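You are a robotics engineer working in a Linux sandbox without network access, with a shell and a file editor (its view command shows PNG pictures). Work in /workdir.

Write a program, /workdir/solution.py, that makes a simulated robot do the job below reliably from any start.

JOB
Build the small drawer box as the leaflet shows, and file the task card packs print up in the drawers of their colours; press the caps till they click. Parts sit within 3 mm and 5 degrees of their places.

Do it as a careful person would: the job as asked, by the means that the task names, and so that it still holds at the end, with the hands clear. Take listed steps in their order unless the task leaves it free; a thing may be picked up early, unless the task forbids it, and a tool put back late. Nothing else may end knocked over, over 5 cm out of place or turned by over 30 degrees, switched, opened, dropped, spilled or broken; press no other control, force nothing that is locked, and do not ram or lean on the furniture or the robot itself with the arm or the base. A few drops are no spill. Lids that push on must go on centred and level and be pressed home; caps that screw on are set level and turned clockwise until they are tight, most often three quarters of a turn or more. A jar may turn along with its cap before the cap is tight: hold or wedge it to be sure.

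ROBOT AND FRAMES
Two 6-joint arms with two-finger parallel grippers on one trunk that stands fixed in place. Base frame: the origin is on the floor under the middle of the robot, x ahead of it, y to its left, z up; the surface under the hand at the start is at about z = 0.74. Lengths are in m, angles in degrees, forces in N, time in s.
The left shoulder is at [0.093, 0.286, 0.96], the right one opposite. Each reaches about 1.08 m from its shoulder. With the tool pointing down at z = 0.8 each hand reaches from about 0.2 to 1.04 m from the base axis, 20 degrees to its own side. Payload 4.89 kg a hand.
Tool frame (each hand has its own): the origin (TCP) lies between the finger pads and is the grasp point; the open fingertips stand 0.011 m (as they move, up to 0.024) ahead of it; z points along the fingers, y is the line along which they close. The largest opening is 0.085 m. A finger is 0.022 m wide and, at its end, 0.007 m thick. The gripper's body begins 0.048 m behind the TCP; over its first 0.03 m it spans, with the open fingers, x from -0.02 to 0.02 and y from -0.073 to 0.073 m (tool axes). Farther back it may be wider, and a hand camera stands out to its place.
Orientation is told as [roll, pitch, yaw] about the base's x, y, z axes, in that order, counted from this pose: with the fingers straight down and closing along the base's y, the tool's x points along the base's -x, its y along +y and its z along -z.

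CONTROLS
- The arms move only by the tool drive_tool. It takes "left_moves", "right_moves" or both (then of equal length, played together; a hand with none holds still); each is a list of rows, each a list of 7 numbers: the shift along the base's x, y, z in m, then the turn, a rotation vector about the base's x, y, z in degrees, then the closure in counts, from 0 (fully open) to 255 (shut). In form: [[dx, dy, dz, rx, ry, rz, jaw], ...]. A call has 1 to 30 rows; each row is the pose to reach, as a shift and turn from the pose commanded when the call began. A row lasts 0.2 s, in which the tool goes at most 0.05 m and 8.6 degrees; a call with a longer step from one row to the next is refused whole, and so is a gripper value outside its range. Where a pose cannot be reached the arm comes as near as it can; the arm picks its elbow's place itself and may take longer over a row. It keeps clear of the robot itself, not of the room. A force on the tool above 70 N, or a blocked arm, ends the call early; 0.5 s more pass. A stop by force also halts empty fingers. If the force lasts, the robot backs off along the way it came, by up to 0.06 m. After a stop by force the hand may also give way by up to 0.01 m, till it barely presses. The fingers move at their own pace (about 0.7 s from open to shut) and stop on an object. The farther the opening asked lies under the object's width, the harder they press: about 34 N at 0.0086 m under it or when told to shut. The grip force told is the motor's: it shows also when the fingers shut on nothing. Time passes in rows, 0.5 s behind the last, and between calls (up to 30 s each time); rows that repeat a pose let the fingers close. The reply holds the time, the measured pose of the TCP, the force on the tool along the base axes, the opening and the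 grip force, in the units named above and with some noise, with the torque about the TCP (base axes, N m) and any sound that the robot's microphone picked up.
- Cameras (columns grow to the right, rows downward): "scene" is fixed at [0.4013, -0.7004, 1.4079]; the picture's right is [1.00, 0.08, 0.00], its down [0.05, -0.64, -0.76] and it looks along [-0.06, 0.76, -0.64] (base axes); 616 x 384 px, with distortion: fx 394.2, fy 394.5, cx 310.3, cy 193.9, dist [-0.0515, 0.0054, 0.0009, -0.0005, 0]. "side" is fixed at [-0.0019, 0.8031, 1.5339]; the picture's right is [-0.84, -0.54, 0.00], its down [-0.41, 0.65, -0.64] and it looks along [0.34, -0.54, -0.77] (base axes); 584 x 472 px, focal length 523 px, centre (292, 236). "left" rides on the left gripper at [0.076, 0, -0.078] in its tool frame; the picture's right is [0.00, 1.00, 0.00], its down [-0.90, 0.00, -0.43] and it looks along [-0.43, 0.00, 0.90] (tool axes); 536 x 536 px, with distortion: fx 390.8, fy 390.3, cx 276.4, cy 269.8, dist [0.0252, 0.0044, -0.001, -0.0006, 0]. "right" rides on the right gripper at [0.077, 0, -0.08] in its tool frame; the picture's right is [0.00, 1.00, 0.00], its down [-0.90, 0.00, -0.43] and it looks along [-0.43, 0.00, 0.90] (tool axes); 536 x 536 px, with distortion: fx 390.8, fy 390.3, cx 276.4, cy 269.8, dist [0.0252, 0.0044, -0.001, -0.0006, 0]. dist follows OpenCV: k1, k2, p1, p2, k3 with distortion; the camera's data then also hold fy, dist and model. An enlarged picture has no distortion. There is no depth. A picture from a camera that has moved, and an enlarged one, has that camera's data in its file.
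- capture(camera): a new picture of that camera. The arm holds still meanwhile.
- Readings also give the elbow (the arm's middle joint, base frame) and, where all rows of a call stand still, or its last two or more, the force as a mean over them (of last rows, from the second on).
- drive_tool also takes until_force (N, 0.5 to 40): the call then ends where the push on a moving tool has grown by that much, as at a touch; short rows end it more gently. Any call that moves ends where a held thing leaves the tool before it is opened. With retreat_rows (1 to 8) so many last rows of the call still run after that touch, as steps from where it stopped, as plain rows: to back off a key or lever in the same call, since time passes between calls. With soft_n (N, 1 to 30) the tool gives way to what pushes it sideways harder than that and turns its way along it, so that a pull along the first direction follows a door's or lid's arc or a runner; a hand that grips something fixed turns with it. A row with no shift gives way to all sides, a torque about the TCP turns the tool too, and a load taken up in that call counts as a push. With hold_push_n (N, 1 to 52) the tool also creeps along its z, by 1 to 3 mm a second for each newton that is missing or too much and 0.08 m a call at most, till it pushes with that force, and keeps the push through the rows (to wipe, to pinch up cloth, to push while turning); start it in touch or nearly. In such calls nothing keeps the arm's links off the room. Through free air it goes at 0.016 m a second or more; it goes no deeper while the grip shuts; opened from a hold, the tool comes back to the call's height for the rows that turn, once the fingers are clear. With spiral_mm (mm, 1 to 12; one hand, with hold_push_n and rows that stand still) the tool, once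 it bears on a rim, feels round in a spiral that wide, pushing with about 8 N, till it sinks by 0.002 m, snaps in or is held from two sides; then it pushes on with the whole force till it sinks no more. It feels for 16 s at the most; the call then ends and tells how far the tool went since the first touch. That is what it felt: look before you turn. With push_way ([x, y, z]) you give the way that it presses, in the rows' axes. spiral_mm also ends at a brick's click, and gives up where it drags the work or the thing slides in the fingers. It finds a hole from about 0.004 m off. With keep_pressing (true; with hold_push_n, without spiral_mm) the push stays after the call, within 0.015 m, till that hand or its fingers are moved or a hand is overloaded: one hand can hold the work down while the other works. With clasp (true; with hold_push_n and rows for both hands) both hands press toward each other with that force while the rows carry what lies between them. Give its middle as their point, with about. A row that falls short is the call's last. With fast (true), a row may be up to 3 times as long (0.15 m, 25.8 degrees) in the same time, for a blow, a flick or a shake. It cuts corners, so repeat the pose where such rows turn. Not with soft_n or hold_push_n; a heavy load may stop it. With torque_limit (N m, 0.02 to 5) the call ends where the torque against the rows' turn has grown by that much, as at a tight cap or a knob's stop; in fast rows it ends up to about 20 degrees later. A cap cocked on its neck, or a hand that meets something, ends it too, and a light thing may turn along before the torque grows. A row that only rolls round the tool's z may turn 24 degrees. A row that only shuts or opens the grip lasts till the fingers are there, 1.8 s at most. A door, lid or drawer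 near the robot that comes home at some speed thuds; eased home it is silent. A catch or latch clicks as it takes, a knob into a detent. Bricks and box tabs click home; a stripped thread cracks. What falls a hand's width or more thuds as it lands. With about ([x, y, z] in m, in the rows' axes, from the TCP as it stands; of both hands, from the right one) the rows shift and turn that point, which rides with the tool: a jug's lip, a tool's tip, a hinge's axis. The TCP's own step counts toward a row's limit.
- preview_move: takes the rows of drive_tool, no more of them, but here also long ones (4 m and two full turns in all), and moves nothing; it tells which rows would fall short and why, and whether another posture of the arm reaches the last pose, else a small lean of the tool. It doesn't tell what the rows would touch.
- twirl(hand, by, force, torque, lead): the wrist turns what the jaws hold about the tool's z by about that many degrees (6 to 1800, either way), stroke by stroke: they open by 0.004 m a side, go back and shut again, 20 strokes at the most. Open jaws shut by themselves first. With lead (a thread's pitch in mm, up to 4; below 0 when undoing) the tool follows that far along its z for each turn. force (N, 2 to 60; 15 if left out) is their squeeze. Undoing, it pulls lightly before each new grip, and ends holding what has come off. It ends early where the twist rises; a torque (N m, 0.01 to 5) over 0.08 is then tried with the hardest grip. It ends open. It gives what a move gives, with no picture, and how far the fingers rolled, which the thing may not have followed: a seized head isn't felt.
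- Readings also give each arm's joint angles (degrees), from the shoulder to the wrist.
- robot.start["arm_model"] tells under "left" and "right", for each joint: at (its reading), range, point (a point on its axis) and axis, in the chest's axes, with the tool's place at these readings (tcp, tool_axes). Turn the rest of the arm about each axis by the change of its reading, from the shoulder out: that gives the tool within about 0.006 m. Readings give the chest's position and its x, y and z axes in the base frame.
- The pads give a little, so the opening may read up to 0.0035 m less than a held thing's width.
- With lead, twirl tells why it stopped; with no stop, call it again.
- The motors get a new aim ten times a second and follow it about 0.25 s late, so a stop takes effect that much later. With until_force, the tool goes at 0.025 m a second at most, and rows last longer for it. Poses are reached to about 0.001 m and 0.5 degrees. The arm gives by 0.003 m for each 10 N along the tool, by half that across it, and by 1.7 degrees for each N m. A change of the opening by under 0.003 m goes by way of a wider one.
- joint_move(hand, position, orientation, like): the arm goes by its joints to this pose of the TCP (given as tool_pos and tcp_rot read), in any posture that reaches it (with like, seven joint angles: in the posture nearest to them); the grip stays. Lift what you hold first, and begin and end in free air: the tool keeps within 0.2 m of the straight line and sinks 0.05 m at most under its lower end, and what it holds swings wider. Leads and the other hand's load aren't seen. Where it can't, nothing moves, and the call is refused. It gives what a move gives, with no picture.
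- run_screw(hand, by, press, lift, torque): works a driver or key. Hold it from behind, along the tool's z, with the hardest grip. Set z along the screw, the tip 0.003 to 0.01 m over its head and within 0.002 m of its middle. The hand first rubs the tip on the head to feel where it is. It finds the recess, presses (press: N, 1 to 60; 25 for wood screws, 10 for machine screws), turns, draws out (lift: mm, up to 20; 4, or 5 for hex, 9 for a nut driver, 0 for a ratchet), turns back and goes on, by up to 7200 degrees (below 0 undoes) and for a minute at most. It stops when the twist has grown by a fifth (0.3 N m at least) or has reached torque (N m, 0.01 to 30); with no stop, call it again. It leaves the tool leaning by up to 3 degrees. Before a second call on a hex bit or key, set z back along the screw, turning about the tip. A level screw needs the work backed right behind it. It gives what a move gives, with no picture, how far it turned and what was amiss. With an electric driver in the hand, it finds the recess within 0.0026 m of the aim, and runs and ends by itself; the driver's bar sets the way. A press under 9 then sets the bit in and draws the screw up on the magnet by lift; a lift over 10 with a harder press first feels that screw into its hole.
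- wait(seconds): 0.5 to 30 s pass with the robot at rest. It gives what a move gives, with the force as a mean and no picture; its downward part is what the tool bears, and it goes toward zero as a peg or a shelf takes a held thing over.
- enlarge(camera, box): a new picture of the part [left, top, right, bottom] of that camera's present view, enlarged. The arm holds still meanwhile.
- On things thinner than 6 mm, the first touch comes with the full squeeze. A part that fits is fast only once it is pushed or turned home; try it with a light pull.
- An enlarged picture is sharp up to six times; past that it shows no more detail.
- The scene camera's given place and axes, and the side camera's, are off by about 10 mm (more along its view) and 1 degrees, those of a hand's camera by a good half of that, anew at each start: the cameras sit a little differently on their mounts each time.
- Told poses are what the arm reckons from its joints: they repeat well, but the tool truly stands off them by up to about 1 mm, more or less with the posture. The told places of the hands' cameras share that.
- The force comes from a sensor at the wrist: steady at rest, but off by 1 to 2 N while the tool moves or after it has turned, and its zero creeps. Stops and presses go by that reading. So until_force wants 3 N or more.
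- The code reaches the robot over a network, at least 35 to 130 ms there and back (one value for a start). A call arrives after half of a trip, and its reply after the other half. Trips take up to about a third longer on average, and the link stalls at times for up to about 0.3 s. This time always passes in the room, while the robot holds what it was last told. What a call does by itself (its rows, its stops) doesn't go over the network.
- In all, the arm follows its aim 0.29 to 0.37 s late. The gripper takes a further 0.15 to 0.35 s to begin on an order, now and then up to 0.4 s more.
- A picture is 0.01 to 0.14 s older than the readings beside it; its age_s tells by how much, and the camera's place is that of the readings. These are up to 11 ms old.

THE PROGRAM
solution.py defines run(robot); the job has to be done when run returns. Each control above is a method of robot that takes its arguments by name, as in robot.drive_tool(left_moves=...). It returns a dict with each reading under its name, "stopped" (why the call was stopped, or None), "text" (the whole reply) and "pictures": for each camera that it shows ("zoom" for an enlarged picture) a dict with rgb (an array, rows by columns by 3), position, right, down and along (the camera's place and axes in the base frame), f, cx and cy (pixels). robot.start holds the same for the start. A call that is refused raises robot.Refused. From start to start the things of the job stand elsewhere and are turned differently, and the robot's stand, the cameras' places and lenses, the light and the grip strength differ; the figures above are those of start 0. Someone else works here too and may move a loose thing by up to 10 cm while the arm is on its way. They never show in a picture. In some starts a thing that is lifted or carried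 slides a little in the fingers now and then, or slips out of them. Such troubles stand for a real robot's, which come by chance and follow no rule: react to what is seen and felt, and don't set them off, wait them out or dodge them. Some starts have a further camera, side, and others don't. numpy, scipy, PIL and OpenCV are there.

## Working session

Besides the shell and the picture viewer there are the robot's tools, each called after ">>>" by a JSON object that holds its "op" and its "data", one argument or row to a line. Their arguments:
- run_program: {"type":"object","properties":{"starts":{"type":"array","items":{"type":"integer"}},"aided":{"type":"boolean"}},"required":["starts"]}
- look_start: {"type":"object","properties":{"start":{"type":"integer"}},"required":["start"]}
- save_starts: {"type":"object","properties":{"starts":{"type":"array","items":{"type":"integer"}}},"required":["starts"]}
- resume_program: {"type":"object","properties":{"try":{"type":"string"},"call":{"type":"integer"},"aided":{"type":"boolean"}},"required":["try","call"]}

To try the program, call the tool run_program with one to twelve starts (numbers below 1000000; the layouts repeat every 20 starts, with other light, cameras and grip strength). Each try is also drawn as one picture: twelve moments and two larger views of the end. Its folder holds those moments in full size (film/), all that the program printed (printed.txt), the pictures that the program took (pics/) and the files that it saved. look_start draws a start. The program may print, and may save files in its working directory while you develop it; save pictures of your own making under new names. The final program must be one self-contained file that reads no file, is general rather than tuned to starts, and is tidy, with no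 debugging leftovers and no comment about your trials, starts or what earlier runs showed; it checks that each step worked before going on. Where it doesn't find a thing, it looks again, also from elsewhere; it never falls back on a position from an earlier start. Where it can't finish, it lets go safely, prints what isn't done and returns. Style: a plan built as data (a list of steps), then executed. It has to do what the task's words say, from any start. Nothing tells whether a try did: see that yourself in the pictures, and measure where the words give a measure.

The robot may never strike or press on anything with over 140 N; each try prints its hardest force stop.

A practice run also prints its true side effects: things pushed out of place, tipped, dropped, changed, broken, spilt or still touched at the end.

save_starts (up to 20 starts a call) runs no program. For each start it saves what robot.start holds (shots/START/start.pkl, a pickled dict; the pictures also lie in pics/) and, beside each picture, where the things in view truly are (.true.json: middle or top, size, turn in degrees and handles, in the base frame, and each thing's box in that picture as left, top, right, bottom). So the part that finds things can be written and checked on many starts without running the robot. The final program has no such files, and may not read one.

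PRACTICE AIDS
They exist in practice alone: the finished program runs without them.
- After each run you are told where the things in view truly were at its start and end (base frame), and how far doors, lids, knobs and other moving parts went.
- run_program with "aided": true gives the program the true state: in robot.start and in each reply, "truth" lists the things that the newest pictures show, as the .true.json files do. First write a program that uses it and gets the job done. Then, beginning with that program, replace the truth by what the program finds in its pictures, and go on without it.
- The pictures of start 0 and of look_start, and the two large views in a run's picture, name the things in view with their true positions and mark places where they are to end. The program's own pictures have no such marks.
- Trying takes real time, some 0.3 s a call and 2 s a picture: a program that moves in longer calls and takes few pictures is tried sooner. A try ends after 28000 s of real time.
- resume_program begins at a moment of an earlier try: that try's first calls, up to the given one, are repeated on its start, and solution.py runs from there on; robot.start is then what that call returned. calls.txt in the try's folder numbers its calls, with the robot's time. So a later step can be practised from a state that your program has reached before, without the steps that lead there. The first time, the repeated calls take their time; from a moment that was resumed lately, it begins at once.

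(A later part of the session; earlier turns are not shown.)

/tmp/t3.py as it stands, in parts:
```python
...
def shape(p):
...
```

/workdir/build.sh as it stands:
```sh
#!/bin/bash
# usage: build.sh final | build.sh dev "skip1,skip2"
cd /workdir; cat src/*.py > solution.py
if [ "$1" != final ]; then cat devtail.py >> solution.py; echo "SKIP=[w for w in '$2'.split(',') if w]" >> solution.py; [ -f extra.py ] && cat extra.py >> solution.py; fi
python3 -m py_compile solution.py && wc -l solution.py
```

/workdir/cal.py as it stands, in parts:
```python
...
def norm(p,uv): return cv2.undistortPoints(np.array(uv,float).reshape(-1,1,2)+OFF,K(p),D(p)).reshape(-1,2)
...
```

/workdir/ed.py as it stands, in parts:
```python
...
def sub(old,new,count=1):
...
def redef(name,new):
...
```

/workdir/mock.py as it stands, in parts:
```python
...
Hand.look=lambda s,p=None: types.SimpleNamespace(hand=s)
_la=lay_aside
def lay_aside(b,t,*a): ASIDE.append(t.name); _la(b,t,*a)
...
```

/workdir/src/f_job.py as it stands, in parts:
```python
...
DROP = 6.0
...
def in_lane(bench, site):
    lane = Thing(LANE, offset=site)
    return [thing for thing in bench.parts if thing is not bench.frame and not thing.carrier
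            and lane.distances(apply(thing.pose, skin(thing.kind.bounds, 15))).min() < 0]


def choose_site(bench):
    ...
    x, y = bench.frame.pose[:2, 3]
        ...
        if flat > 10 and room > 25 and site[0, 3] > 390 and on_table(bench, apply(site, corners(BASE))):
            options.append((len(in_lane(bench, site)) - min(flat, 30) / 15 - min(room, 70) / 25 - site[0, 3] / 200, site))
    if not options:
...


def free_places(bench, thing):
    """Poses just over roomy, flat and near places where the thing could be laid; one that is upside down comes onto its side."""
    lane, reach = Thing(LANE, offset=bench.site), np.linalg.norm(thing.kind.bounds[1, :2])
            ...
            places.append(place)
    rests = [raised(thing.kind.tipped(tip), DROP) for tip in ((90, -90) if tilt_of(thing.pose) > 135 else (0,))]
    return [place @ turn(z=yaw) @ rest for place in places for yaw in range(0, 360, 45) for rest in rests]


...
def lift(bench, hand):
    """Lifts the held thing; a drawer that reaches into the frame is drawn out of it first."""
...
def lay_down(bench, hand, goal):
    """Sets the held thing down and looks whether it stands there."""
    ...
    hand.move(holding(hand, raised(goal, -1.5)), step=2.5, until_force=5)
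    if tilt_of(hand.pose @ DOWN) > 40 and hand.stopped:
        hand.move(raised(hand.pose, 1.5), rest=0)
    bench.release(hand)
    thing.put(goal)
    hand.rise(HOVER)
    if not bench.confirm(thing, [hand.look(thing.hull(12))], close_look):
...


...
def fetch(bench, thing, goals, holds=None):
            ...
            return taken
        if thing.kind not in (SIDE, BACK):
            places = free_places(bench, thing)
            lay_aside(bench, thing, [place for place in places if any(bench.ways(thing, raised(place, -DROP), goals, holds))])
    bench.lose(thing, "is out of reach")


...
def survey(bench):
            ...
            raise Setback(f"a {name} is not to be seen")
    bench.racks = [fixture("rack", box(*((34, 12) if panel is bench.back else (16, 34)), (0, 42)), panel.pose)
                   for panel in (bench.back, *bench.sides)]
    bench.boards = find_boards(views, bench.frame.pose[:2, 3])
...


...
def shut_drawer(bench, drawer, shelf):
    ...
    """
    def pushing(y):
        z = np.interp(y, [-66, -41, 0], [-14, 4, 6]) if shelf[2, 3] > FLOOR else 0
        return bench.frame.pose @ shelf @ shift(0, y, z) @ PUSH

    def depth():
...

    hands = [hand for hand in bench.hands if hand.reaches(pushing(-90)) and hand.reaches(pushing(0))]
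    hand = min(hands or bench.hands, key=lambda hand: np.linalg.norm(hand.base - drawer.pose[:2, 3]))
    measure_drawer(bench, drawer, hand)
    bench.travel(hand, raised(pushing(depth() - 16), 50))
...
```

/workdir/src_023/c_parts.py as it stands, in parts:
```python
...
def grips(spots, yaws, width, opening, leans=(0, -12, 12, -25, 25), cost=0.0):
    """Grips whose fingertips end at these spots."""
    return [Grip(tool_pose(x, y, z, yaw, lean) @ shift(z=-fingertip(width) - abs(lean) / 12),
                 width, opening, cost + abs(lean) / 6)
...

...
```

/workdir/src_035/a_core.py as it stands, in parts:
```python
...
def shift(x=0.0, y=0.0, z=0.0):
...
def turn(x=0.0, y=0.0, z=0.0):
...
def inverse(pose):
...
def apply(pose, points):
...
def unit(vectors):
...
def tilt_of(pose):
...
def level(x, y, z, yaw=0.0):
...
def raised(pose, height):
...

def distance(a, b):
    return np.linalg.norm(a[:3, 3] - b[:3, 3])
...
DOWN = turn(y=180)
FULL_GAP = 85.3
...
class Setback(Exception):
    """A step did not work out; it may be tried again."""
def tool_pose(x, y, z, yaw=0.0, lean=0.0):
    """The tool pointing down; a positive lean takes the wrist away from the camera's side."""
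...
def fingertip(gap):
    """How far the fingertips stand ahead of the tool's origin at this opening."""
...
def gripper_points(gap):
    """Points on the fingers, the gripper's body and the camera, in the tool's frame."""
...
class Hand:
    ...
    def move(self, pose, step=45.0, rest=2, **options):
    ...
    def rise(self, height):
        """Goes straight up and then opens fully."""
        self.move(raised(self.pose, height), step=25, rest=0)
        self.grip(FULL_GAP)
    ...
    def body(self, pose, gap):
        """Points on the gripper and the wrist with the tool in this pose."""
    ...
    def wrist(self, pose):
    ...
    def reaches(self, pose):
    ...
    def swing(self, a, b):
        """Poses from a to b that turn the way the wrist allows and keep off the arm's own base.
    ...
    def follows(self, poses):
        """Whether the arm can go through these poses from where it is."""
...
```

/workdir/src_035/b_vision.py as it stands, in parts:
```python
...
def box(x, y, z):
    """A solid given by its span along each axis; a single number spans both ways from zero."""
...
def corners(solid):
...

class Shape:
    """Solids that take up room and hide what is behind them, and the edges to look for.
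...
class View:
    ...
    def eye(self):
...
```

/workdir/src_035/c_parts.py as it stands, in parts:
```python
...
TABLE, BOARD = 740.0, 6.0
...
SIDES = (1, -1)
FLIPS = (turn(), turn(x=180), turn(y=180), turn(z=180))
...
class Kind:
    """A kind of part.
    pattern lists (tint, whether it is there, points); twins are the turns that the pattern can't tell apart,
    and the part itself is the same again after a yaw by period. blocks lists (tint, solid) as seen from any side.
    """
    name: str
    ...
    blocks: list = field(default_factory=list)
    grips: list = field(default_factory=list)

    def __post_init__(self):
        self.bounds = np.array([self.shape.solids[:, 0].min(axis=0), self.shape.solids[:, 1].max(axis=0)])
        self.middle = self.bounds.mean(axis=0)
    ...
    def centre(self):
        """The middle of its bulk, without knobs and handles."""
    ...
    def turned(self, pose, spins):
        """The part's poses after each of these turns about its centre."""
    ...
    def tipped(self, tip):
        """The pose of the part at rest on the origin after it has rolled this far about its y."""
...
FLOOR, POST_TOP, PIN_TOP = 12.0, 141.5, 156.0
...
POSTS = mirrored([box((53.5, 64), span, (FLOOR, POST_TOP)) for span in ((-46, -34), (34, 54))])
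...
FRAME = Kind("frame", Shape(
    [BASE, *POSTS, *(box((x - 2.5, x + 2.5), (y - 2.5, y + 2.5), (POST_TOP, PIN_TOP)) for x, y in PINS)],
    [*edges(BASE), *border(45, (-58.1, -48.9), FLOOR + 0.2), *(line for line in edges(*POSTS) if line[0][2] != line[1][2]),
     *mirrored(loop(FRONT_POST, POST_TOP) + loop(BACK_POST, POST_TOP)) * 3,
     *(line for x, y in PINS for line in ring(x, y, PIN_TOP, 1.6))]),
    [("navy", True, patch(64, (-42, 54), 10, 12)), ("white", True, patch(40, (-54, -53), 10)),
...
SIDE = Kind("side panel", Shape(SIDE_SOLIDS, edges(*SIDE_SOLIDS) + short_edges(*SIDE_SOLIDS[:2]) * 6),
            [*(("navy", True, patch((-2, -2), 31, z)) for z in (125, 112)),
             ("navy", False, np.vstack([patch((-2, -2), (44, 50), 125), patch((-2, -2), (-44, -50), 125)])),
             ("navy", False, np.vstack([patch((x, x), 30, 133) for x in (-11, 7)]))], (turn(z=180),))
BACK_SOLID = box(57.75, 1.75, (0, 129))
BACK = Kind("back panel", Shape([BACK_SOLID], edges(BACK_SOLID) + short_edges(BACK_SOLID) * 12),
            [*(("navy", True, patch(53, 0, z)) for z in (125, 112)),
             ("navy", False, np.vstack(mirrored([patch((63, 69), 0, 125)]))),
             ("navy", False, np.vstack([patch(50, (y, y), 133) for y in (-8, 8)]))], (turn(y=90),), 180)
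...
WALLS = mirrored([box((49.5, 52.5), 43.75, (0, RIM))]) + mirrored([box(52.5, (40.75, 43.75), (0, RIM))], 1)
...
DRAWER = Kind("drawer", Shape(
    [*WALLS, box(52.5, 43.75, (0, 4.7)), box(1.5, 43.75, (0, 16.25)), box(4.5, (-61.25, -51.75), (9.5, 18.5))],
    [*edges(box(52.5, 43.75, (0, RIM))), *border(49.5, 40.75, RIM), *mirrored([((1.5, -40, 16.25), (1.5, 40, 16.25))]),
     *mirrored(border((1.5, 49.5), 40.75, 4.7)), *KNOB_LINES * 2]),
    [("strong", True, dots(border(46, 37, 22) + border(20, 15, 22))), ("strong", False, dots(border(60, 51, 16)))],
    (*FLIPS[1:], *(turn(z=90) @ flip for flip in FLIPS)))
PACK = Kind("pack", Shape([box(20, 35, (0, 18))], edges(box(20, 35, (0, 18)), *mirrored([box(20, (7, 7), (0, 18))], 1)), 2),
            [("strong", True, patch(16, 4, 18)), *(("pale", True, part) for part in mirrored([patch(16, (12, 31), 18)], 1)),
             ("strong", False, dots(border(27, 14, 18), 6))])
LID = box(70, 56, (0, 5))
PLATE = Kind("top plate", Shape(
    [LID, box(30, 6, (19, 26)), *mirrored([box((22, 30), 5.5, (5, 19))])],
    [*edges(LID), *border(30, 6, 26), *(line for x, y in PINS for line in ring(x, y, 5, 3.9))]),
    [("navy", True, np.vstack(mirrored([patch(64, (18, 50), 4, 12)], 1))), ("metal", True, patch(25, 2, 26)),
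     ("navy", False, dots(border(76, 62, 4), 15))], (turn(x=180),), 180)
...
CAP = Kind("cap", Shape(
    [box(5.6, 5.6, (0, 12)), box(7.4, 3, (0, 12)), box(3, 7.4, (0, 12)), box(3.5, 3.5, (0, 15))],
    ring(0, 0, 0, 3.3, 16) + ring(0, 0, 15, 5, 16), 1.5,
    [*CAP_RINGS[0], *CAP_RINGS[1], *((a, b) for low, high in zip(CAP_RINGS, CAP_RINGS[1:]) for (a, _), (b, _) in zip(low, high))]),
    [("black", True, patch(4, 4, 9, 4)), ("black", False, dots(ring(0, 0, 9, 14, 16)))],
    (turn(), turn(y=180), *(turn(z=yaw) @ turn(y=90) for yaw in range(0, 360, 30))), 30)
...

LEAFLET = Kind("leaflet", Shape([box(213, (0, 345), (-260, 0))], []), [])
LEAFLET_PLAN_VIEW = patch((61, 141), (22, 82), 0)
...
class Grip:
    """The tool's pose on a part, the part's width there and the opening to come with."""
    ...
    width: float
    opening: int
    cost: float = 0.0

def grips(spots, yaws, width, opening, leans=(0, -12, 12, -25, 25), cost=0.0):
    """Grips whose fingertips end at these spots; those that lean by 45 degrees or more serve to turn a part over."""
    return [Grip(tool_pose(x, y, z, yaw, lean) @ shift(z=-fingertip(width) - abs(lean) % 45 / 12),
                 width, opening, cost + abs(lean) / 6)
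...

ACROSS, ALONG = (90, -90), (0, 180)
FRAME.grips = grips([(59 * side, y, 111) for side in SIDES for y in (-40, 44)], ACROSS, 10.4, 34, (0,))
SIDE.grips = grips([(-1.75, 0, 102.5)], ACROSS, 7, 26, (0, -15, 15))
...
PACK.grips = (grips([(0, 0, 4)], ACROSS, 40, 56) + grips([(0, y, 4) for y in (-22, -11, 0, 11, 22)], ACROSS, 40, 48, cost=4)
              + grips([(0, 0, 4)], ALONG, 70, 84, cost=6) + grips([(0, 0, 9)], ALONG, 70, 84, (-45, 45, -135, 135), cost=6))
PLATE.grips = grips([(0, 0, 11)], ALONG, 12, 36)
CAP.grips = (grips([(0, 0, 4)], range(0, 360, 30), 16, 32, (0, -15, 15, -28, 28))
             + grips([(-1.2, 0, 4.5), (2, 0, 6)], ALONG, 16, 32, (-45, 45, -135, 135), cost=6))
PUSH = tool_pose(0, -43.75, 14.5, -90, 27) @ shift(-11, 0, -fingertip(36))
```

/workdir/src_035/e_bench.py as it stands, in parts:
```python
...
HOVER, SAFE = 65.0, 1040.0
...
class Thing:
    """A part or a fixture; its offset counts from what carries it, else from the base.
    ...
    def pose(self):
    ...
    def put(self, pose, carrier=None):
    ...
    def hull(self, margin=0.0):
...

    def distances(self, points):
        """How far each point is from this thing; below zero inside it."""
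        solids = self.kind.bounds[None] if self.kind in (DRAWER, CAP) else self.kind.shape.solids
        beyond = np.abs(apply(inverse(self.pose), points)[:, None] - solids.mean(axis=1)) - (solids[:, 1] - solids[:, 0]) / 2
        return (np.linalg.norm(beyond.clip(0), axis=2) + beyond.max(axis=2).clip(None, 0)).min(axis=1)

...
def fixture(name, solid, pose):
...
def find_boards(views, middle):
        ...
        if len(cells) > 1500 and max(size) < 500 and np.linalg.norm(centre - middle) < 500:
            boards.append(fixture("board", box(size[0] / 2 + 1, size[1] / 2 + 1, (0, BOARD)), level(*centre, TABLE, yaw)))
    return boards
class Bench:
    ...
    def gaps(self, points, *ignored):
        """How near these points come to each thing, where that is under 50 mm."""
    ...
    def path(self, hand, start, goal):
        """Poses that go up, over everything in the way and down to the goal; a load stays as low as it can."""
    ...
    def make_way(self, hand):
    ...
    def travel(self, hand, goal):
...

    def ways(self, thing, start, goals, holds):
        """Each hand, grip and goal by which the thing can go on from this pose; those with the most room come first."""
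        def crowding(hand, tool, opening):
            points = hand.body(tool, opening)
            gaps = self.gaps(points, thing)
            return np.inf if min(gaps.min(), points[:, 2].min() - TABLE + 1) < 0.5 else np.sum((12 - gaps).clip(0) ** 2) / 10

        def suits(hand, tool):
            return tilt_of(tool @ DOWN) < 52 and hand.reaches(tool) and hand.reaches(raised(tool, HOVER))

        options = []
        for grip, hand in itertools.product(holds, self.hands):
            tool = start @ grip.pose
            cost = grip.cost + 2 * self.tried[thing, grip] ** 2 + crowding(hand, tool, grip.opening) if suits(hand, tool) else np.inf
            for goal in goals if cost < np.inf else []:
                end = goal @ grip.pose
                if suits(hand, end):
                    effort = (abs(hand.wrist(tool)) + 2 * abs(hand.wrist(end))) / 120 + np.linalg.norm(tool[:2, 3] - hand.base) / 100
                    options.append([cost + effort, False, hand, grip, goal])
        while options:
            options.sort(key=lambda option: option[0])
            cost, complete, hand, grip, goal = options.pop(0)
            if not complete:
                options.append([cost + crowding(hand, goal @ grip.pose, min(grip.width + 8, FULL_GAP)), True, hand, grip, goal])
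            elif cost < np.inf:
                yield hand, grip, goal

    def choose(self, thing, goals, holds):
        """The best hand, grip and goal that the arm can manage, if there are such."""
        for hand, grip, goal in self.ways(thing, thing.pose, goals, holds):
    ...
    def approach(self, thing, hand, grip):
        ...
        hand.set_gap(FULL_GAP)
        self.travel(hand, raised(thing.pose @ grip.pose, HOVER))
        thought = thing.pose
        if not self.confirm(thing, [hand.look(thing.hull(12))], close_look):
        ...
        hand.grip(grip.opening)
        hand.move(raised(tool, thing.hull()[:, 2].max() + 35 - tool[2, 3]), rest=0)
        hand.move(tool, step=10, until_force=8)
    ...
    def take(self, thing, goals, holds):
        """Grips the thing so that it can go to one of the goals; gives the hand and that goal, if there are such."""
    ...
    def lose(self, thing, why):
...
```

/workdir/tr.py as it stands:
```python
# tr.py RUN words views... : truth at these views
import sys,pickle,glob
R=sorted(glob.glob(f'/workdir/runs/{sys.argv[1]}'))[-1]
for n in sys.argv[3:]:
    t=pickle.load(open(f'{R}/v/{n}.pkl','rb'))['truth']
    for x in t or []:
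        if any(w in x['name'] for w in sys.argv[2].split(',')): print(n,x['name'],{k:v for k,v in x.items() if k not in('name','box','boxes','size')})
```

```bash
cd /workdir && python3 tr.py 035_start11 "panel" 8 | cut -c1-100; python3 tr.py 035_start9 "panel" 8 | cut -c1-100; cat > /tmp/e.py <<'EOF'
import sys; sys.path.insert(0,'/workdir')
from ed import *
sub('''def distance(a, b):''','''def backed(tool, way):
    """The tool drawn back upward, within the plane of its pads."""
    return tool @ shift(*way * unit(tool[2, :3] * [1, 0, 1]))


def distance(a, b):''')
sub('''        """Goes straight up and then opens fully."""
        self.move(raised(self.pose, height), step=25, rest=0)''','''        """Draws back upward and then opens fully."""
        self.move(backed(self.pose, height), step=25, rest=0)''')
sub('''class Shape:''','''def clearances(solids, points):
    """How far each point is from the nearest solid; below zero inside one."""
    beyond = np.abs(points[:, None] - solids.mean(axis=1)) - (solids[:, 1] - solids[:, 0]) / 2
    return (np.linalg.norm(beyond.clip(0), axis=2) + beyond.max(axis=2).clip(None, 0)).min(axis=1)


class Shape:''')
redef('distances','''
    def distances(self, points):
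        solids = self.kind.bounds[None] if self.kind in (DRAWER, CAP, RACK) else self.kind.shape.solids
        return clearances(solids, apply(inverse(self.pose), points))
''')
sub('''LEAFLET = Kind(''','''RACK = Kind("rack", Shape([box(9, 27, (0, 27))], []), [])
LEAFLET = Kind(''')
sub('''    bench.racks = [fixture("rack", box(*((34, 12) if panel is bench.back else (16, 34)), (0, 42)), panel.pose)
                   for panel in (bench.back, *bench.sides)]''','''    slots = [bench.back.pose @ turn(z=90), *(side.pose @ shift(SIDE.centre[0]) for side in bench.sides)]
    bench.racks = [Thing(RACK, offset=slot, lost=False) for slot in slots]''')
redef('tipped','''
    def resting(self, spin):
        """The pose of the part at rest on the origin after this turn."""
        points = apply(spin, corners(self.bounds))
        return shift(*-apply(spin, self.centre)[:2], -points[:, 2].min()) @ spin

    @cached_property
    def all_grips(self):
        """Its usual grips, and those for any other way it may lie."""
        return self.grips + [grip for solid, axis in self.handles for grip in pinches(solid, axis) if all(
            clearances(self.shape.solids, apply(grip.pose, gripper_points(gap))).min() > 1.5 for gap in (grip.width + 4, grip.width + 20))]
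''')
sub('''    and the part itself is the same again after a yaw by period. blocks lists (tint, solid) as seen from any side.
''','''    and the part itself is the same again after a yaw by period. blocks lists (tint, solid) as seen from any side,
    handles (solid, axis) that the fingers can span, and rests the turns after which it can lie, the better ones first.
''')
sub('''    grips: list = field(default_factory=list)
''','''    grips: list = field(default_factory=list)
    handles: list = field(default_factory=list)
    rests: tuple = (FLIPS[:1],)
''')
sub('''ACROSS, ALONG = (90, -90), (0, 180)
''','''def pinches(solid, axis):
    """Grips from all round across this axis of a solid, as deep as they go without reaching past it."""
    size, closing = solid[1] - solid[0], np.eye(3)[axis]
    for way in np.vstack([np.delete(np.eye(3), axis, 0) * side for side in SIDES]):
        across, facing = np.cross(closing, way), shift(*solid.mean(axis=0))
        facing[:3, :3] = np.c_[across, closing, way]
        length, height = abs(size @ across), abs(size @ way)
        count = max(1, int(length / 22))
        for x, yaw, lean in itertools.product(22 * (np.arange(count) - (count - 1) / 2), ALONG, range(-60, 61, 15)):
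            z = max(height / 2 - 20, 1.5 - height / 2) + 11 * abs(np.sin(np.radians(lean)))
            yield Grip(facing @ tool_pose(x, 0, z, yaw, lean) @ shift(z=-fingertip(size[axis])),
                       size[axis], min(size[axis] + 15, FULL_GAP), 12 + abs(x) / 10)


ACROSS, ALONG = (90, -90), (0, 180)
''')
sub("    opening: int\n","    opening: float\n")
sub('''              + grips([(0, 0, 4)], ALONG, 70, 84, cost=6) + grips([(0, 0, 9)], ALONG, 70, 84, (-45, 45, -135, 135), cost=6))''',
    '''              + grips([(0, 0, 4)], ALONG, 70, 84, cost=6))''')
sub('''             + grips([(-1.2, 0, 4.5), (2, 0, 6)], ALONG, 16, 32, (-45, 45, -135, 135), cost=6))''',
    '''             + [Grip(turn(z=yaw) @ tool_pose(-x, 0, z, 0, lean) @ turn(z=roll) @ shift(z=-fingertip(16)), 16, 32, 10)
                for x, z, lean in ((1.8, 8.5, 60), (-0.3, 5, 45), (1.8, 4.8, 120)) for yaw in ALONG for roll in ALONG])''')
sub('''    """Grips whose fingertips end at these spots; those that lean by 45 degrees or more serve to turn a part over."""''','''    """Grips from above whose fingertips end at these spots."""''')
sub("abs(lean) % 45 / 12","abs(lean) / 12")
sub('''PUSH = tool_pose(0, -43.75, 14.5, -90, 27) @ shift(-11, 0, -fingertip(36))
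''','''PUSHES = [tool_pose(0, -43.75, 14.5, -90, lean) @ shift(-11, 0, -fingertip(36)) for lean in (27, 17)]

FRAME.handles = [(post, 0) for post in POSTS]
SIDE.handles = [(SIDE.blocks[0][1], 0), *((box((-10.25, 2.9), 38.3, (z - 11, z + 11)), 1) for z in (15, 114))]
BACK.handles = [(BACK_SOLID, 1)]
DRAWER.handles = [(wall, np.argmin(wall[1] - wall[0])) for wall in WALLS] + [(DRAWER.blocks[0][1], 2)]
PACK.handles = [(PACK.bounds, axis) for axis in range(3)]
PLATE.handles = [(LID, 2), (box(30, 6, (7, 26)), 1)]
ON_SIDE = (turn(y=90), turn(y=-90), turn(x=-90), turn(x=90))
SIDE.rests = BACK.rests = (FLIPS[:2],)
CAP.rests, DRAWER.rests, PACK.rests = ((FLIPS[:1], ON_SIDE[:count], FLIPS[1:2]) for count in (2, 3, 4))
''')
sub('''    def pushing(y):
        z = np.interp(y, [-66, -41, 0], [-14, 4, 6]) if shelf[2, 3] > FLOOR else 0
        return bench.frame.pose @ shelf @ shift(0, y, z) @ PUSH
''','''    def pushing(y):
        z = np.interp(y, [-66, -41, 0], [-14, 4, 6]) if shelf[2, 3] > FLOOR else 0
        return bench.frame.pose @ shelf @ shift(0, y, z) @ push
''')
sub('''    hands = [hand for hand in bench.hands if hand.reaches(pushing(-90)) and hand.reaches(pushing(0))]
    hand = min(hands or bench.hands, key=lambda hand: np.linalg.norm(hand.base - drawer.pose[:2, 3]))
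''','''    for push, hand in itertools.product(PUSHES, sorted(bench.hands, key=lambda hand: distance(hand.pose, drawer.pose))):
        if hand.reaches(pushing(-75)) and hand.reaches(pushing(0)) and bench.manages(hand, pushing(depth() - 16), pushing(0)):
            break
    else:
        raise Setback(f"the {drawer.name} is out of reach")
''')
redef('choose','''
    def manages(self, hand, first, second):
        self.make_way(hand)
        return hand.follows(hand.swing(hand.pose, first)[::-3][::-1] + hand.swing(first, second)[::-3][::-1])

    def choose(self, thing, goals, holds):
        """The best hand, grip and goal that the arm can manage, if there are such."""
        return next(((hand, grip, goal) for hand, grip, goal in itertools.islice(self.ways(thing, thing.pose, goals, holds), 40)
                     if self.manages(hand, thing.pose @ grip.pose, goal @ grip.pose)), None)
''')
redef('ways','''
    def ways(self, thing, start, goals, holds):
        """Each hand, grip and goal by which the thing can go on from this pose; those with the most room come first."""
        def crowding(hand, tool, *gaps):
            points = np.vstack([hand.body(tool, gap) for gap in gaps] + [hand.body(backed(tool, 25), gaps[0])[::2]])
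            room = self.gaps(points, thing) if points[:, 2].min() > TABLE - 0.5 else np.zeros(1)
            return np.inf if room.min() < 0.5 else np.sum((12 - room).clip(0) ** 2) / 10 + max(0, tilt_of(tool @ DOWN) - 35) / 5

        def suits(hand, tool):
            return tilt_of(tool @ DOWN) < 68 and hand.reaches(tool) and hand.reaches(raised(tool, HOVER))

        options = []
        for grip, hand in itertools.product(holds, self.hands):
            tool = start @ grip.pose
            if suits(hand, tool) and any(tilt_of(goal @ grip.pose @ DOWN) < 68 for goal in goals):
                cost = grip.cost + 2 * self.tried[thing, grip] ** 2 + crowding(hand, tool, grip.opening, grip.width)
                cost += abs(hand.wrist(tool)) / 120 + np.linalg.norm(tool[:2, 3] - hand.base) / 100
                options += [[cost + abs(hand.wrist(goal @ grip.pose)) / 60, False, hand, grip, goal]
                            for goal in goals if cost < np.inf and suits(hand, goal @ grip.pose)]
        offered = Counter()
        while options:
            options.sort(key=lambda option: option[0])
            cost, complete, hand, grip, goal = options.pop(0)
            if not complete and offered[hand, grip] < 3:
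                options.append([cost + crowding(hand, goal @ grip.pose, min(grip.width + 8, FULL_GAP)), True, hand, grip, goal])
            elif cost < np.inf and offered[hand, grip] < 3:
                offered[hand, grip] += 1
                yield hand, grip, goal
''')
sub("        self.travel(hand, raised(thing.pose @ grip.pose, HOVER))\n        thought","        self.travel(hand, backed(thing.pose @ grip.pose, HOVER))\n        thought")
sub("hand.move(raised(tool, thing.hull()[:, 2].max() + 35 - tool[2, 3]), rest=0)","hand.move(backed(tool, min(thing.hull()[:, 2].max() + 35 - tool[2, 3], HOVER)), rest=0)")
sub("(0, BOARD)), level(*centre","(0, BOARD - 1)), level(*centre")
sub('''    """Poses just over roomy, flat and near places where the thing could be laid; one that is upside down comes onto its side."""''','''    """Roomy, flat and near places where the thing could be laid, each turned every way."""''')
sub('''    rests = [raised(thing.kind.tipped(tip), DROP) for tip in ((90, -90) if tilt_of(thing.pose) > 135 else (0,))]
    return [place @ turn(z=yaw) @ rest for place in places for yaw in range(0, 360, 45) for rest in rests]''',
'''    return [place @ turn(z=yaw) for place in places for yaw in range(0, 360, 45)]''')
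sub('''    if tilt_of(hand.pose @ DOWN) > 40 and hand.stopped:''','''    if hand.stopped and hand.body(hand.pose, hand.gap)[:, 2].min() < thing.hull()[:, 2].min() + 1:''')
sub('''    thing.put(goal)
''','''    thing.put(min(thing.kind.turned(goal, thing.kind.rests[0]), key=tilt_of))
''')
redef('lay_aside','''
def lay_aside(bench, thing, handy=lambda place: True):
    """Lays the thing at a free place: upright and handy if that can be done, else in the next best way."""
    kind, places = thing.kind, free_places(bench, thing)
    rests = [[place @ kind.resting(spin) for place in places for spin in spins] for spins in kind.rests]
    for goals, usual in ((filter(handy, rests[0]), True), *((goals, False) for goals in rests)):
        taken = bench.take(thing, [raised(goal, DROP) for goal in goals], kind.grips if usual else kind.all_grips)
        if taken:
            lift(bench, taken[0])
            return lay_down(bench, taken[0], raised(taken[1], -DROP))
    bench.lose(thing, "is out of reach")
''')
sub('''        if thing.kind not in (SIDE, BACK):
            places = free_places(bench, thing)
            lay_aside(bench, thing, [place for place in places if any(bench.ways(thing, raised(place, -DROP), goals, holds))])
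''','''        lay_aside(bench, thing, lambda place: any(bench.ways(thing, place, goals, holds)))
''')
sub('''            options.append((len(in_lane(bench, site)) - min(flat, 30) / 15 - min(room, 70) / 25 - site[0, 3] / 200, site))''',
'''            reach = min(340, *(np.linalg.norm(apply(site, [0, -170, 0])[:2] - hand.base) for hand in bench.hands))
            ease = min(flat, 30) / 15 + min(room, 70) / 25 + site[0, 3] / 200 + reach / 30
            options.append((len(in_lane(bench, site)) - ease, site))''')
EOF
python3 /tmp/e.py; ./build.sh dev ""; cat off.py | head -30; cat mock.py
```

```text
8 side panel {'centre': [0.485, -0.124, 0.81], 'yaw': -90.0, 'tilt': 0, 'foot_top_z': [0.746, 0.875]
8 side panel {'centre': [0.485, -0.204, 0.81], 'yaw': -90.0, 'tilt': 0, 'foot_top_z': [0.746, 0.875]
8 back panel {'centre': [0.485, -0.162, 0.81], 'yaw': -90.0, 'tilt': 2, 'foot_top_z': [0.746, 0.875]
8 side panel {'centre': [0.585, -0.124, 0.81], 'yaw': -90.0, 'tilt': 0, 'foot_top_z': [0.746, 0.875]
8 side panel {'centre': [0.585, -0.204, 0.81], 'yaw': -90.0, 'tilt': 0, 'foot_top_z': [0.746, 0.875]
8 back panel {'centre': [0.585, -0.162, 0.81], 'yaw': -90.0, 'tilt': 2, 'foot_top_z': [0.746, 0.875]
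2067 solution.py
import glob, pickle, types, time, sys
for f in sorted(glob.glob('/workdir/src/*.py')): exec(compile(open(f).read(),f,'exec'))
np.set_printoptions(precision=2,suppress=True,linewidth=170)
def fake(name):
    h=Hand.__new__(Hand); h.name=name; h.side=1 if name=='left' else -1; h.base=np.array([60.,420*h.side]); h.mount=CAMERA_MOUNT; h.zoom=1.; h.white=np.ones(3); h.gap=85.3; h.pose=np.eye(4); return h
def load(path):
    H={n:fake(n) for n in ('left','right')}; V=[]
    for d in pickle.load(open(path,'rb')):
        if 'tp' in d:
            h=H[d['arm']]; h.pose=shift(*d['tp']*1000); h.pose[:3,:3]=d['tR']; v=View(h,d)
        else:
            h=H[d['hand']]; h.pose=d['pose']; h.gap=d['gap']; v=View(h,d['picture'])
            if 'mount' in d: h.mount,h.white=d['mount'],d['white']
        v.truth=d.get('truth'); v.d=d; V.append(v)
    return H,V
def vec(T): return np.r_[T[:3,3],rotation_of(T)]
def draw(view,items,scale=1,crop=None,gamma=0.8):
    im=(255*(view.rgb/255)**gamma).astype('u1')[:,:,::-1]; o=np.zeros(2)
    if crop:
        c=view.project(apply(items[0][1],items[0][0].points.mean(0))); o=np.clip(c-crop/2,0,536-crop).astype(int); im=im[o[1]:o[1]+crop,o[0]:o[0]+crop]
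    im=cv2.resize(im,None,fx=scale,fy=scale,interpolation=cv2.INTER_CUBIC)
    for sh,T in items:
        for p in edge_samples(sh,T,view,(),True)[1]:
            cv2.circle(im,tuple(int(round(x*16)) for x in (p-o+.5)*scale-.5),12,(0,0,255),-1,16,4)
    return im
def sheet(ims,n,out='/workdir/v/a.jpg'):
    ims=list(ims)+[np.zeros_like(ims[0])]*(-len(ims)%n)
    cv2.imwrite(out,np.vstack([np.hstack(ims[i:i+n]) for i in range(0,len(ims),n)]),[1,93])
exec(open('off.py').read())
import traceback
class R:
    class Refused(Exception): pass
    def __init__(s): s.start=pickle.load(open('shots/0/start.pkl','rb')); s.st=dict(s.start); s.rows=0
    def preview_move(s,**k): return {'text':''}
    def drive_tool(s,**k):
        n='left' if 'left_moves' in k else 'right'; rows=np.array(k[n+'_moves']); r=rows[-1]; s.rows+=len(rows)
        assert np.linalg.norm(np.diff(np.vstack([[0,0,0],rows[:,:3]]),axis=0),axis=1).max()<=0.05
        Rs=Rotation.from_rotvec(np.vstack([[0,0,0],rows[:,3:6]]),degrees=True); assert np.degrees((Rs[1:]*Rs[:-1].inv()).magnitude()).max()<=8.6
        s.st[n+'_tool_pos']=np.array(s.st[n+'_tool_pos'])+r[:3]
        s.st[n+'_tcp_rot']=(Rs[-1]*Rotation.from_euler('xyz',s.st[n+'_tcp_rot'],degrees=True)).as_euler('xyz',degrees=True)
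        g=np.interp(r[6],[0,60,130,200,255],[85.3,65.2,42.3,18.4,0])
        if r[6]==255:
            g=s.st[n+'_finger_gap']*1000; f=sys._getframe(1)
            while f and not isinstance(f.f_locals.get('grip'),Grip): f=f.f_back
            if f: g=f.f_locals['grip'].width-1
        s.st[n+'_finger_gap']=g/1000; s.st['heard']='snap' if k.get('until_force')==14 else None; return s.st
def state(s):
    r=R(); b=Bench(r); d=pickle.load(open(f'st/{s}.pkl','rb'))
    for t,p in zip(b.parts,d['parts']): t.put(p)
    fx=[fixture(*f) for f in d['fix']]; b.leaflet,b.boards=fx[0],fx[1:]
    b.area=table_area(b); return r,b
Hand.look=lambda s,p=None: types.SimpleNamespace(hand=s)
_la=lay_aside
def lay_aside(b,t,*a): ASIDE.append(t.name); _la(b,t,*a)
Bench.confirm=lambda b,t,*a,**k: setattr(t,"lost",False) or True
Bench.check_load=lambda *a,**k: True
fit=lambda shape,guess,*a,**k: Fit(guess,1.0)
def plan_view(b,S=.4):
    im=np.full((int(760*S),int(1320*S),3),200,'u1'); P=lambda p: np.int32(np.c_[700-p[:,1],920-p[:,0]]*S)
    col={'green':(0,160,0),'yellow':(0,210,240),'pink':(160,100,240),'blue':(230,140,40),None:(70,20,20)}
    for t in b.boards: cv2.fillConvexPoly(im,cv2.convexHull(P(t.hull())),(140,180,210))
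    L=apply(b.leaflet.pose,patch(b.leaflet.kind.bounds[:,0],b.leaflet.kind.bounds[:,1],0,5)); cv2.fillConvexPoly(im,cv2.convexHull(P(L[L[:,2]>740])),(255,255,255))
    cv2.polylines(im,[P(b.area[:,0])],True,(90,90,90))
    for t in b.parts: cv2.fillConvexPoly(im,cv2.convexHull(P(t.hull())),col[t.colour])
    if b.site is not None: cv2.polylines(im,[cv2.convexHull(P(apply(b.site,corners(LANE.bounds))))],True,(0,0,255))
    return im
if __name__=='__main__':
    ims=[]
    for s in map(int,sys.argv[1:]):
        r,b=state(s); t0=time.time(); out=''; ASIDE=[]
        try: b.site=choose_site(b); out=[t.name for t in in_lane(b,b.site)]
        except Setback as e: print(e)
        ims.append(plan_view(b))
        for st in make_plan(b)[3:]:
            try: st.action(b,*st.arguments)
            except Exception as e: print(s,"FAIL",st.text,repr(e),[vec(a.pose) for a in st.arguments if isinstance(a,Thing)],vec(b.frame.pose)); break
        print(s,len(out),ASIDE,b.site[:2,3],'rows',r.rows,'cpu',round(time.time()-t0))
    sheet(ims,3)
```

```bash
cd /workdir; ls; wc -l src/*.py; cat build.sh; cat src/a_core.py
```

```text
__pycache__
build.sh
cal.py
cal2.py
dev.py
devtail.py
dims.py
e1.py
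e2.py
ed.py
extra.py
fails.sh
fing.py
grid.py
held.py
lg.sh
m2.py
m3.py
m4.py
m5.py
m6.py
meas1.py
mkstate.py
mock.py
mont.py
off.py
pics
runs
sf.py
shots
solution.py
src
src_023
src_025
src_026mid
src_027
src_035
st
start0
t1.py
t10.py
t2.py
t3.py
t4.py
t5.py
t6.py
t7.py
t8.py
t9.py
tab.py
tr.py
v
x0.py
  262 src/a_core.py
  308 src/b_vision.py
  215 src/c_parts.py
  222 src/d_find.py
  399 src/e_bench.py
  564 src/f_job.py
 1970 total
#!/bin/bash
# usage: build.sh final | build.sh dev "skip1,skip2"
cd /workdir; cat src/*.py > solution.py
if [ "$1" != final ]; then cat devtail.py >> solution.py; echo "SKIP=[w for w in '$2'.split(',') if w]" >> solution.py; [ -f extra.py ] && cat extra.py >> solution.py; fi
python3 -m py_compile solution.py && wc -l solution.py
"""Builds the card drawer box and files the task card packs in it.

Lengths are in mm and angles in degrees; poses are 4 x 4 matrices in the base frame.
"""
import itertools
from collections import Counter
from dataclasses import dataclass, field
from functools import cached_property, lru_cache

import cv2
import numpy as np
from scipy.optimize import least_squares
from scipy.spatial.transform import Rotation

# ---------------------------------------------------------------- poses


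def shift(x=0.0, y=0.0, z=0.0):
    pose = np.eye(4)
    pose[:3, 3] = x, y, z
    return pose


def turn(x=0.0, y=0.0, z=0.0):
    pose = np.eye(4)
    pose[:3, :3] = cv2.Rodrigues(np.radians([x, y, z]))[0]
    return pose


def inverse(pose):
    return np.linalg.inv(pose)


def apply(pose, points):
    return np.asarray(points, float) @ pose[:3, :3].T + pose[:3, 3]


def unit(vectors):
    return vectors / np.maximum(np.linalg.norm(vectors, axis=-1, keepdims=True), 1e-9)


def wrap(angle, period=360.0):
    return (angle + period / 2) % period - period / 2


def rotation_of(pose):
    return Rotation.from_matrix(pose[:3, :3]).as_rotvec(degrees=True)


def yaw_of(pose):
    return np.degrees(np.arctan2(pose[1, 0] - pose[0, 1], pose[0, 0] + pose[1, 1]))


def tilt_of(pose):
    return np.degrees(np.arccos(np.clip(pose[2, 2], -1, 1)))


def level(x, y, z, yaw=0.0):
    return shift(x, y, z) @ turn(z=yaw)


def raised(pose, height):
    return shift(z=height) @ pose


def backed(tool, way):
    """The tool drawn back upward, within the plane of its pads."""
    return tool @ shift(*way * unit(tool[2, :3] * [1, 0, 1]))


def distance(a, b):
    return np.linalg.norm(a[:3, 3] - b[:3, 3])


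def angle(a, b):
    return np.linalg.norm(rotation_of(a @ inverse(b)))


def between(a, b, step, swing):
    """Poses on the straight way from a to b, at most step and swing apart."""
    move, spin = b[:3, 3] - a[:3, 3], rotation_of(inverse(a) @ b)
    count = int(max(np.linalg.norm(move) / step, np.linalg.norm(spin) / swing)) + 1
    return [shift(*move * k / count) @ a @ turn(*spin * k / count) for k in range(1, count + 1)]


def through(stations, step, swing):
    """Poses on straight ways from station to station, with a pause at each."""
    return [pose for a, b in zip(stations, stations[1:]) for pose in (*between(a, b, step, swing), b)]


# ---------------------------------------------------------------- hands

DOWN = turn(y=180)
FULL_GAP = 85.3
CAMERA_LEAN = 25.5
CAMERA_MOUNT = shift(77, 0, -80) @ turn(y=-CAMERA_LEAN) @ turn(z=90)


class Setback(Exception):
    """A step did not work out; it may be tried again."""


def tool_pose(x, y, z, yaw=0.0, lean=0.0):
    """The tool pointing down; a positive lean takes the wrist away from the camera's side."""
    return shift(x, y, z) @ turn(z=yaw) @ turn(y=lean) @ DOWN


def fingertip(gap):
    """How far the fingertips stand ahead of the tool's origin at this opening."""
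    return np.sqrt(57.5 ** 2 - (gap / 2 - 5.7) ** 2) - 33.1


def skin(solid, spacing):
    """Points all over a solid's faces."""
    spans = [np.linspace(a, b, int(np.ceil((b - a) / spacing)) + 1) for a, b in solid.T]
    points = np.array(list(itertools.product(*spans)))
    return points[((points == solid[0]) | (points == solid[1])).any(axis=1)]


@lru_cache(maxsize=None)
def gripper_points(gap):
    """Points on the fingers, the gripper's body and the camera, in the tool's frame."""
    y, z = gap / 2, fingertip(gap)
    finger = np.vstack([skin(box(11, (y, y + 7.5), (z, z - 38)), 6), skin(box(8, (y, y + 15), (z - 20, z - 45)), 9),
                        skin(box(14, (y, y + 30), (z - 45, z - 62)), 12), skin(box(20, (0, 64 + gap / 9), (z - 64, -90)), 14)])
    body = [box(45, 45, (-85, -200)), box((-52, 0), 20, (-65, -105)), box((60, 105), 22, (-70, -115))]
    return np.vstack([finger, finger * [1, -1, 1], *(skin(solid, 18) for solid in body)])


class Hand:
    """One arm with its gripper and camera."""

    def __init__(self, robot, name):
        self.robot, self.name = robot, name
        self.side = 1 if name == "left" else -1
        self.base = np.array([60.0, 420.0 * self.side])
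        self.rest = tool_pose(290, 850 * self.side, 1080, 40 * self.side)
        self.mount = CAMERA_MOUNT
        self.white = np.ones(3)
        self.lens = robot.start["pictures"][name]
        self.jaw, self.load, self.source, self.clicks = 0, None, None, 0
        self.read(robot.start)

    def read(self, reply):
        self.pose = shift(*np.multiply(reply[self.name + "_tool_pos"], 1000))
        spin = Rotation.from_euler("xyz", reply[self.name + "_tcp_rot"], degrees=True)
        self.pose[:3, :3] = spin.as_matrix() @ DOWN[:3, :3]
        self.gap = reply[self.name + "_finger_gap"] * 1000
        self.force = np.array(reply[self.name + "_wrist_force"])
        self.stopped, self.text = reply["stopped"], reply["text"]
        heard = str(reply.get("heard"))
        self.clicks += heard.count("snap") - heard.count("pop")

    def rows(self, poses):
        rows, spin = [], np.zeros(3)
        for pose in poses:
            short = rotation_of(pose @ inverse(self.pose))
            spin = min(short, short - 360 * unit(short), key=lambda way: np.linalg.norm(way - spin))
            rows.append([*(pose[:3, 3] - self.pose[:3, 3]) / 1000, *spin, self.jaw])
        return {self.name + "_moves": np.round(rows, 6).tolist()}

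    def drive(self, poses, **options):
        """Plays one row for each pose, till they are done or the robot stops."""
        poses = list(poses)
        while poses:
            count = next((k for k, pose in enumerate(poses[:30]) if angle(pose, self.pose) > 170), 30)
            lead_in = between(self.pose, poses[0], 49.5, 8.5)[:-1]
            if lead_in:
                poses = lead_in + poses
                continue
            self.read(self.robot.drive_tool(**self.rows(poses[:count]), **options))
            last, poses = poses[:count][-1], poses[count:]
            if f"{self.name} hand out of reach" in self.text and (distance(last, self.pose) > 8 or angle(last, self.pose) > 3):
                raise Setback(f"the {self.name} hand fell short")
            if self.stopped and "left the tool" in self.stopped:
                raise Setback(f"something slipped out of the {self.name} hand")
            if self.stopped and not options:
                raise Setback(f"the {self.name} hand was {self.stopped}")
            if self.stopped:
                return

    def move(self, pose, step=45.0, rest=2, **options):
        self.drive(between(self.pose, pose, step, 8) + [pose] * rest, **options)

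    def set_gap(self, gap):
        """Sets the opening that the next rows ask for."""
        self.jaw = round(float(np.interp(gap, [0, 18.4, 42.3, 65.2, FULL_GAP], [255, 200, 130, 60, 0])))

    def grip(self, gap):
        self.set_gap(gap)
        self.drive([self.pose])

    def rise(self, height):
        """Draws back upward and then opens fully."""
        self.move(backed(self.pose, height), step=25, rest=0)
        self.grip(FULL_GAP)

    def joints(self, pose):
        """Points along the wrist and the near end of the forearm."""
        heading = np.radians(self.heading(pose))
        across, wrist = np.array([-np.sin(heading), np.cos(heading), 0]), apply(pose, [0, 0, -240])
        knuckle = wrist - 100 * unit(np.cross(pose[:3, 2], across))
        return np.array([wrist, knuckle, *(knuckle + across * self.side * out for out in (65, 130))])

    def body(self, pose, gap):
        """Points on the gripper and the wrist with the tool in this pose."""
        housings = self.joints(pose)[:, None] + 65 * unit(skin(box(1, 1, 1), 1))
        return np.vstack([apply(pose, gripper_points(round(gap))), *housings])

    def heading(self, pose):
        """The tool's yaw at which the wrist joint is in the middle of its range."""
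        x, y = apply(pose, [0, 0, -240])[:2] - self.base
        return np.degrees(np.arctan2(y, x) + self.side * np.arcsin(min(1.0, 133 / np.hypot(x, y))))

    def wrist(self, pose):
        return wrap(yaw_of(pose @ DOWN) - self.heading(pose))

    def reaches(self, pose):
        wrist = apply(pose, [0, 0, -240])
        return (np.interp(wrist[2], [1010, 1190], [285, 210]) < np.linalg.norm(wrist[:2] - self.base)
                and np.linalg.norm(wrist[:2] - [130, -410 * self.side]) > 240
                and np.linalg.norm(wrist - [*self.base, 960]) < 855 and abs(self.wrist(pose)) < 168)

    def swing(self, a, b):
        """Poses from a to b that turn the way the wrist allows and keep off the arm's own base.

        A held thing turns about its own middle.
        """
        pivot = shift(*apply(self.load.offset, self.load.kind.middle)) if self.load else np.eye(4)
        yaws = [self.heading(pose) + self.wrist(pose) for pose in (a, b)]
        leans = [rotation_of(turn(z=-yaw) @ pose @ DOWN) for yaw, pose in zip(yaws, (a, b))]
        start, end = (a @ pivot)[:3, 3], (b @ pivot)[:3, 3]
        nearest = min(290, *(np.linalg.norm(apply(pose, [0, 0, -240])[:2] - self.base) for pose in (a, b)))
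        count = int(max(distance(a, b) / 42, (abs(yaws[1] - yaws[0]) + np.linalg.norm(leans[1] - leans[0])) / 8.3)) + 1
        poses = [a]
        for share in np.arange(1, count + 1) / count:
            yaw, lean = yaws[0] + share * (yaws[1] - yaws[0]), leans[0] + share * (leans[1] - leans[0])
            pose = level(*start + share * (end - start), yaw) @ turn(*lean) @ DOWN @ inverse(pivot)
            out = apply(pose, [0, 0, -240])[:2] - self.base
            poses += between(poses[-1], shift(*out * max(0, nearest / np.linalg.norm(out) - 1)) @ pose, 49, 8.4)
        return poses[1:]

    def follows(self, poses):
        """Whether the arm can go through these poses from where it is."""
        try:
            return "fall short" not in self.robot.preview_move(**self.rows(poses[::-(len(poses) // 30 + 1)][::-1]))["text"]
        except self.robot.Refused:
            return True

    def look(self, points=None):
        """A picture from where the hand is, enlarged round these points if there are any."""
        if points is not None:
            local = apply(inverse(self.pose @ self.mount), points)
            pixels = local[:, :2] / np.maximum(local[:, 2:], 1) * self.lens["f"] + [self.lens["cx"], self.lens["cy"]]
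            size = len(self.lens["rgb"])
            low, high = pixels.min(axis=0).clip(0, size), pixels.max(axis=0).clip(0, size)
            width = int(max(*(high - low), size / 5))
            if width < 0.85 * size:
                left, top = ((low + high - width) / 2).clip(0, size - width).astype(int).tolist()
                reply = self.robot.enlarge(camera=self.name, box=[left, top, left + width, top + width])
                return View(self, reply["pictures"]["zoom"])
        return View(self, self.robot.capture(camera=self.name)["pictures"][self.name])
```

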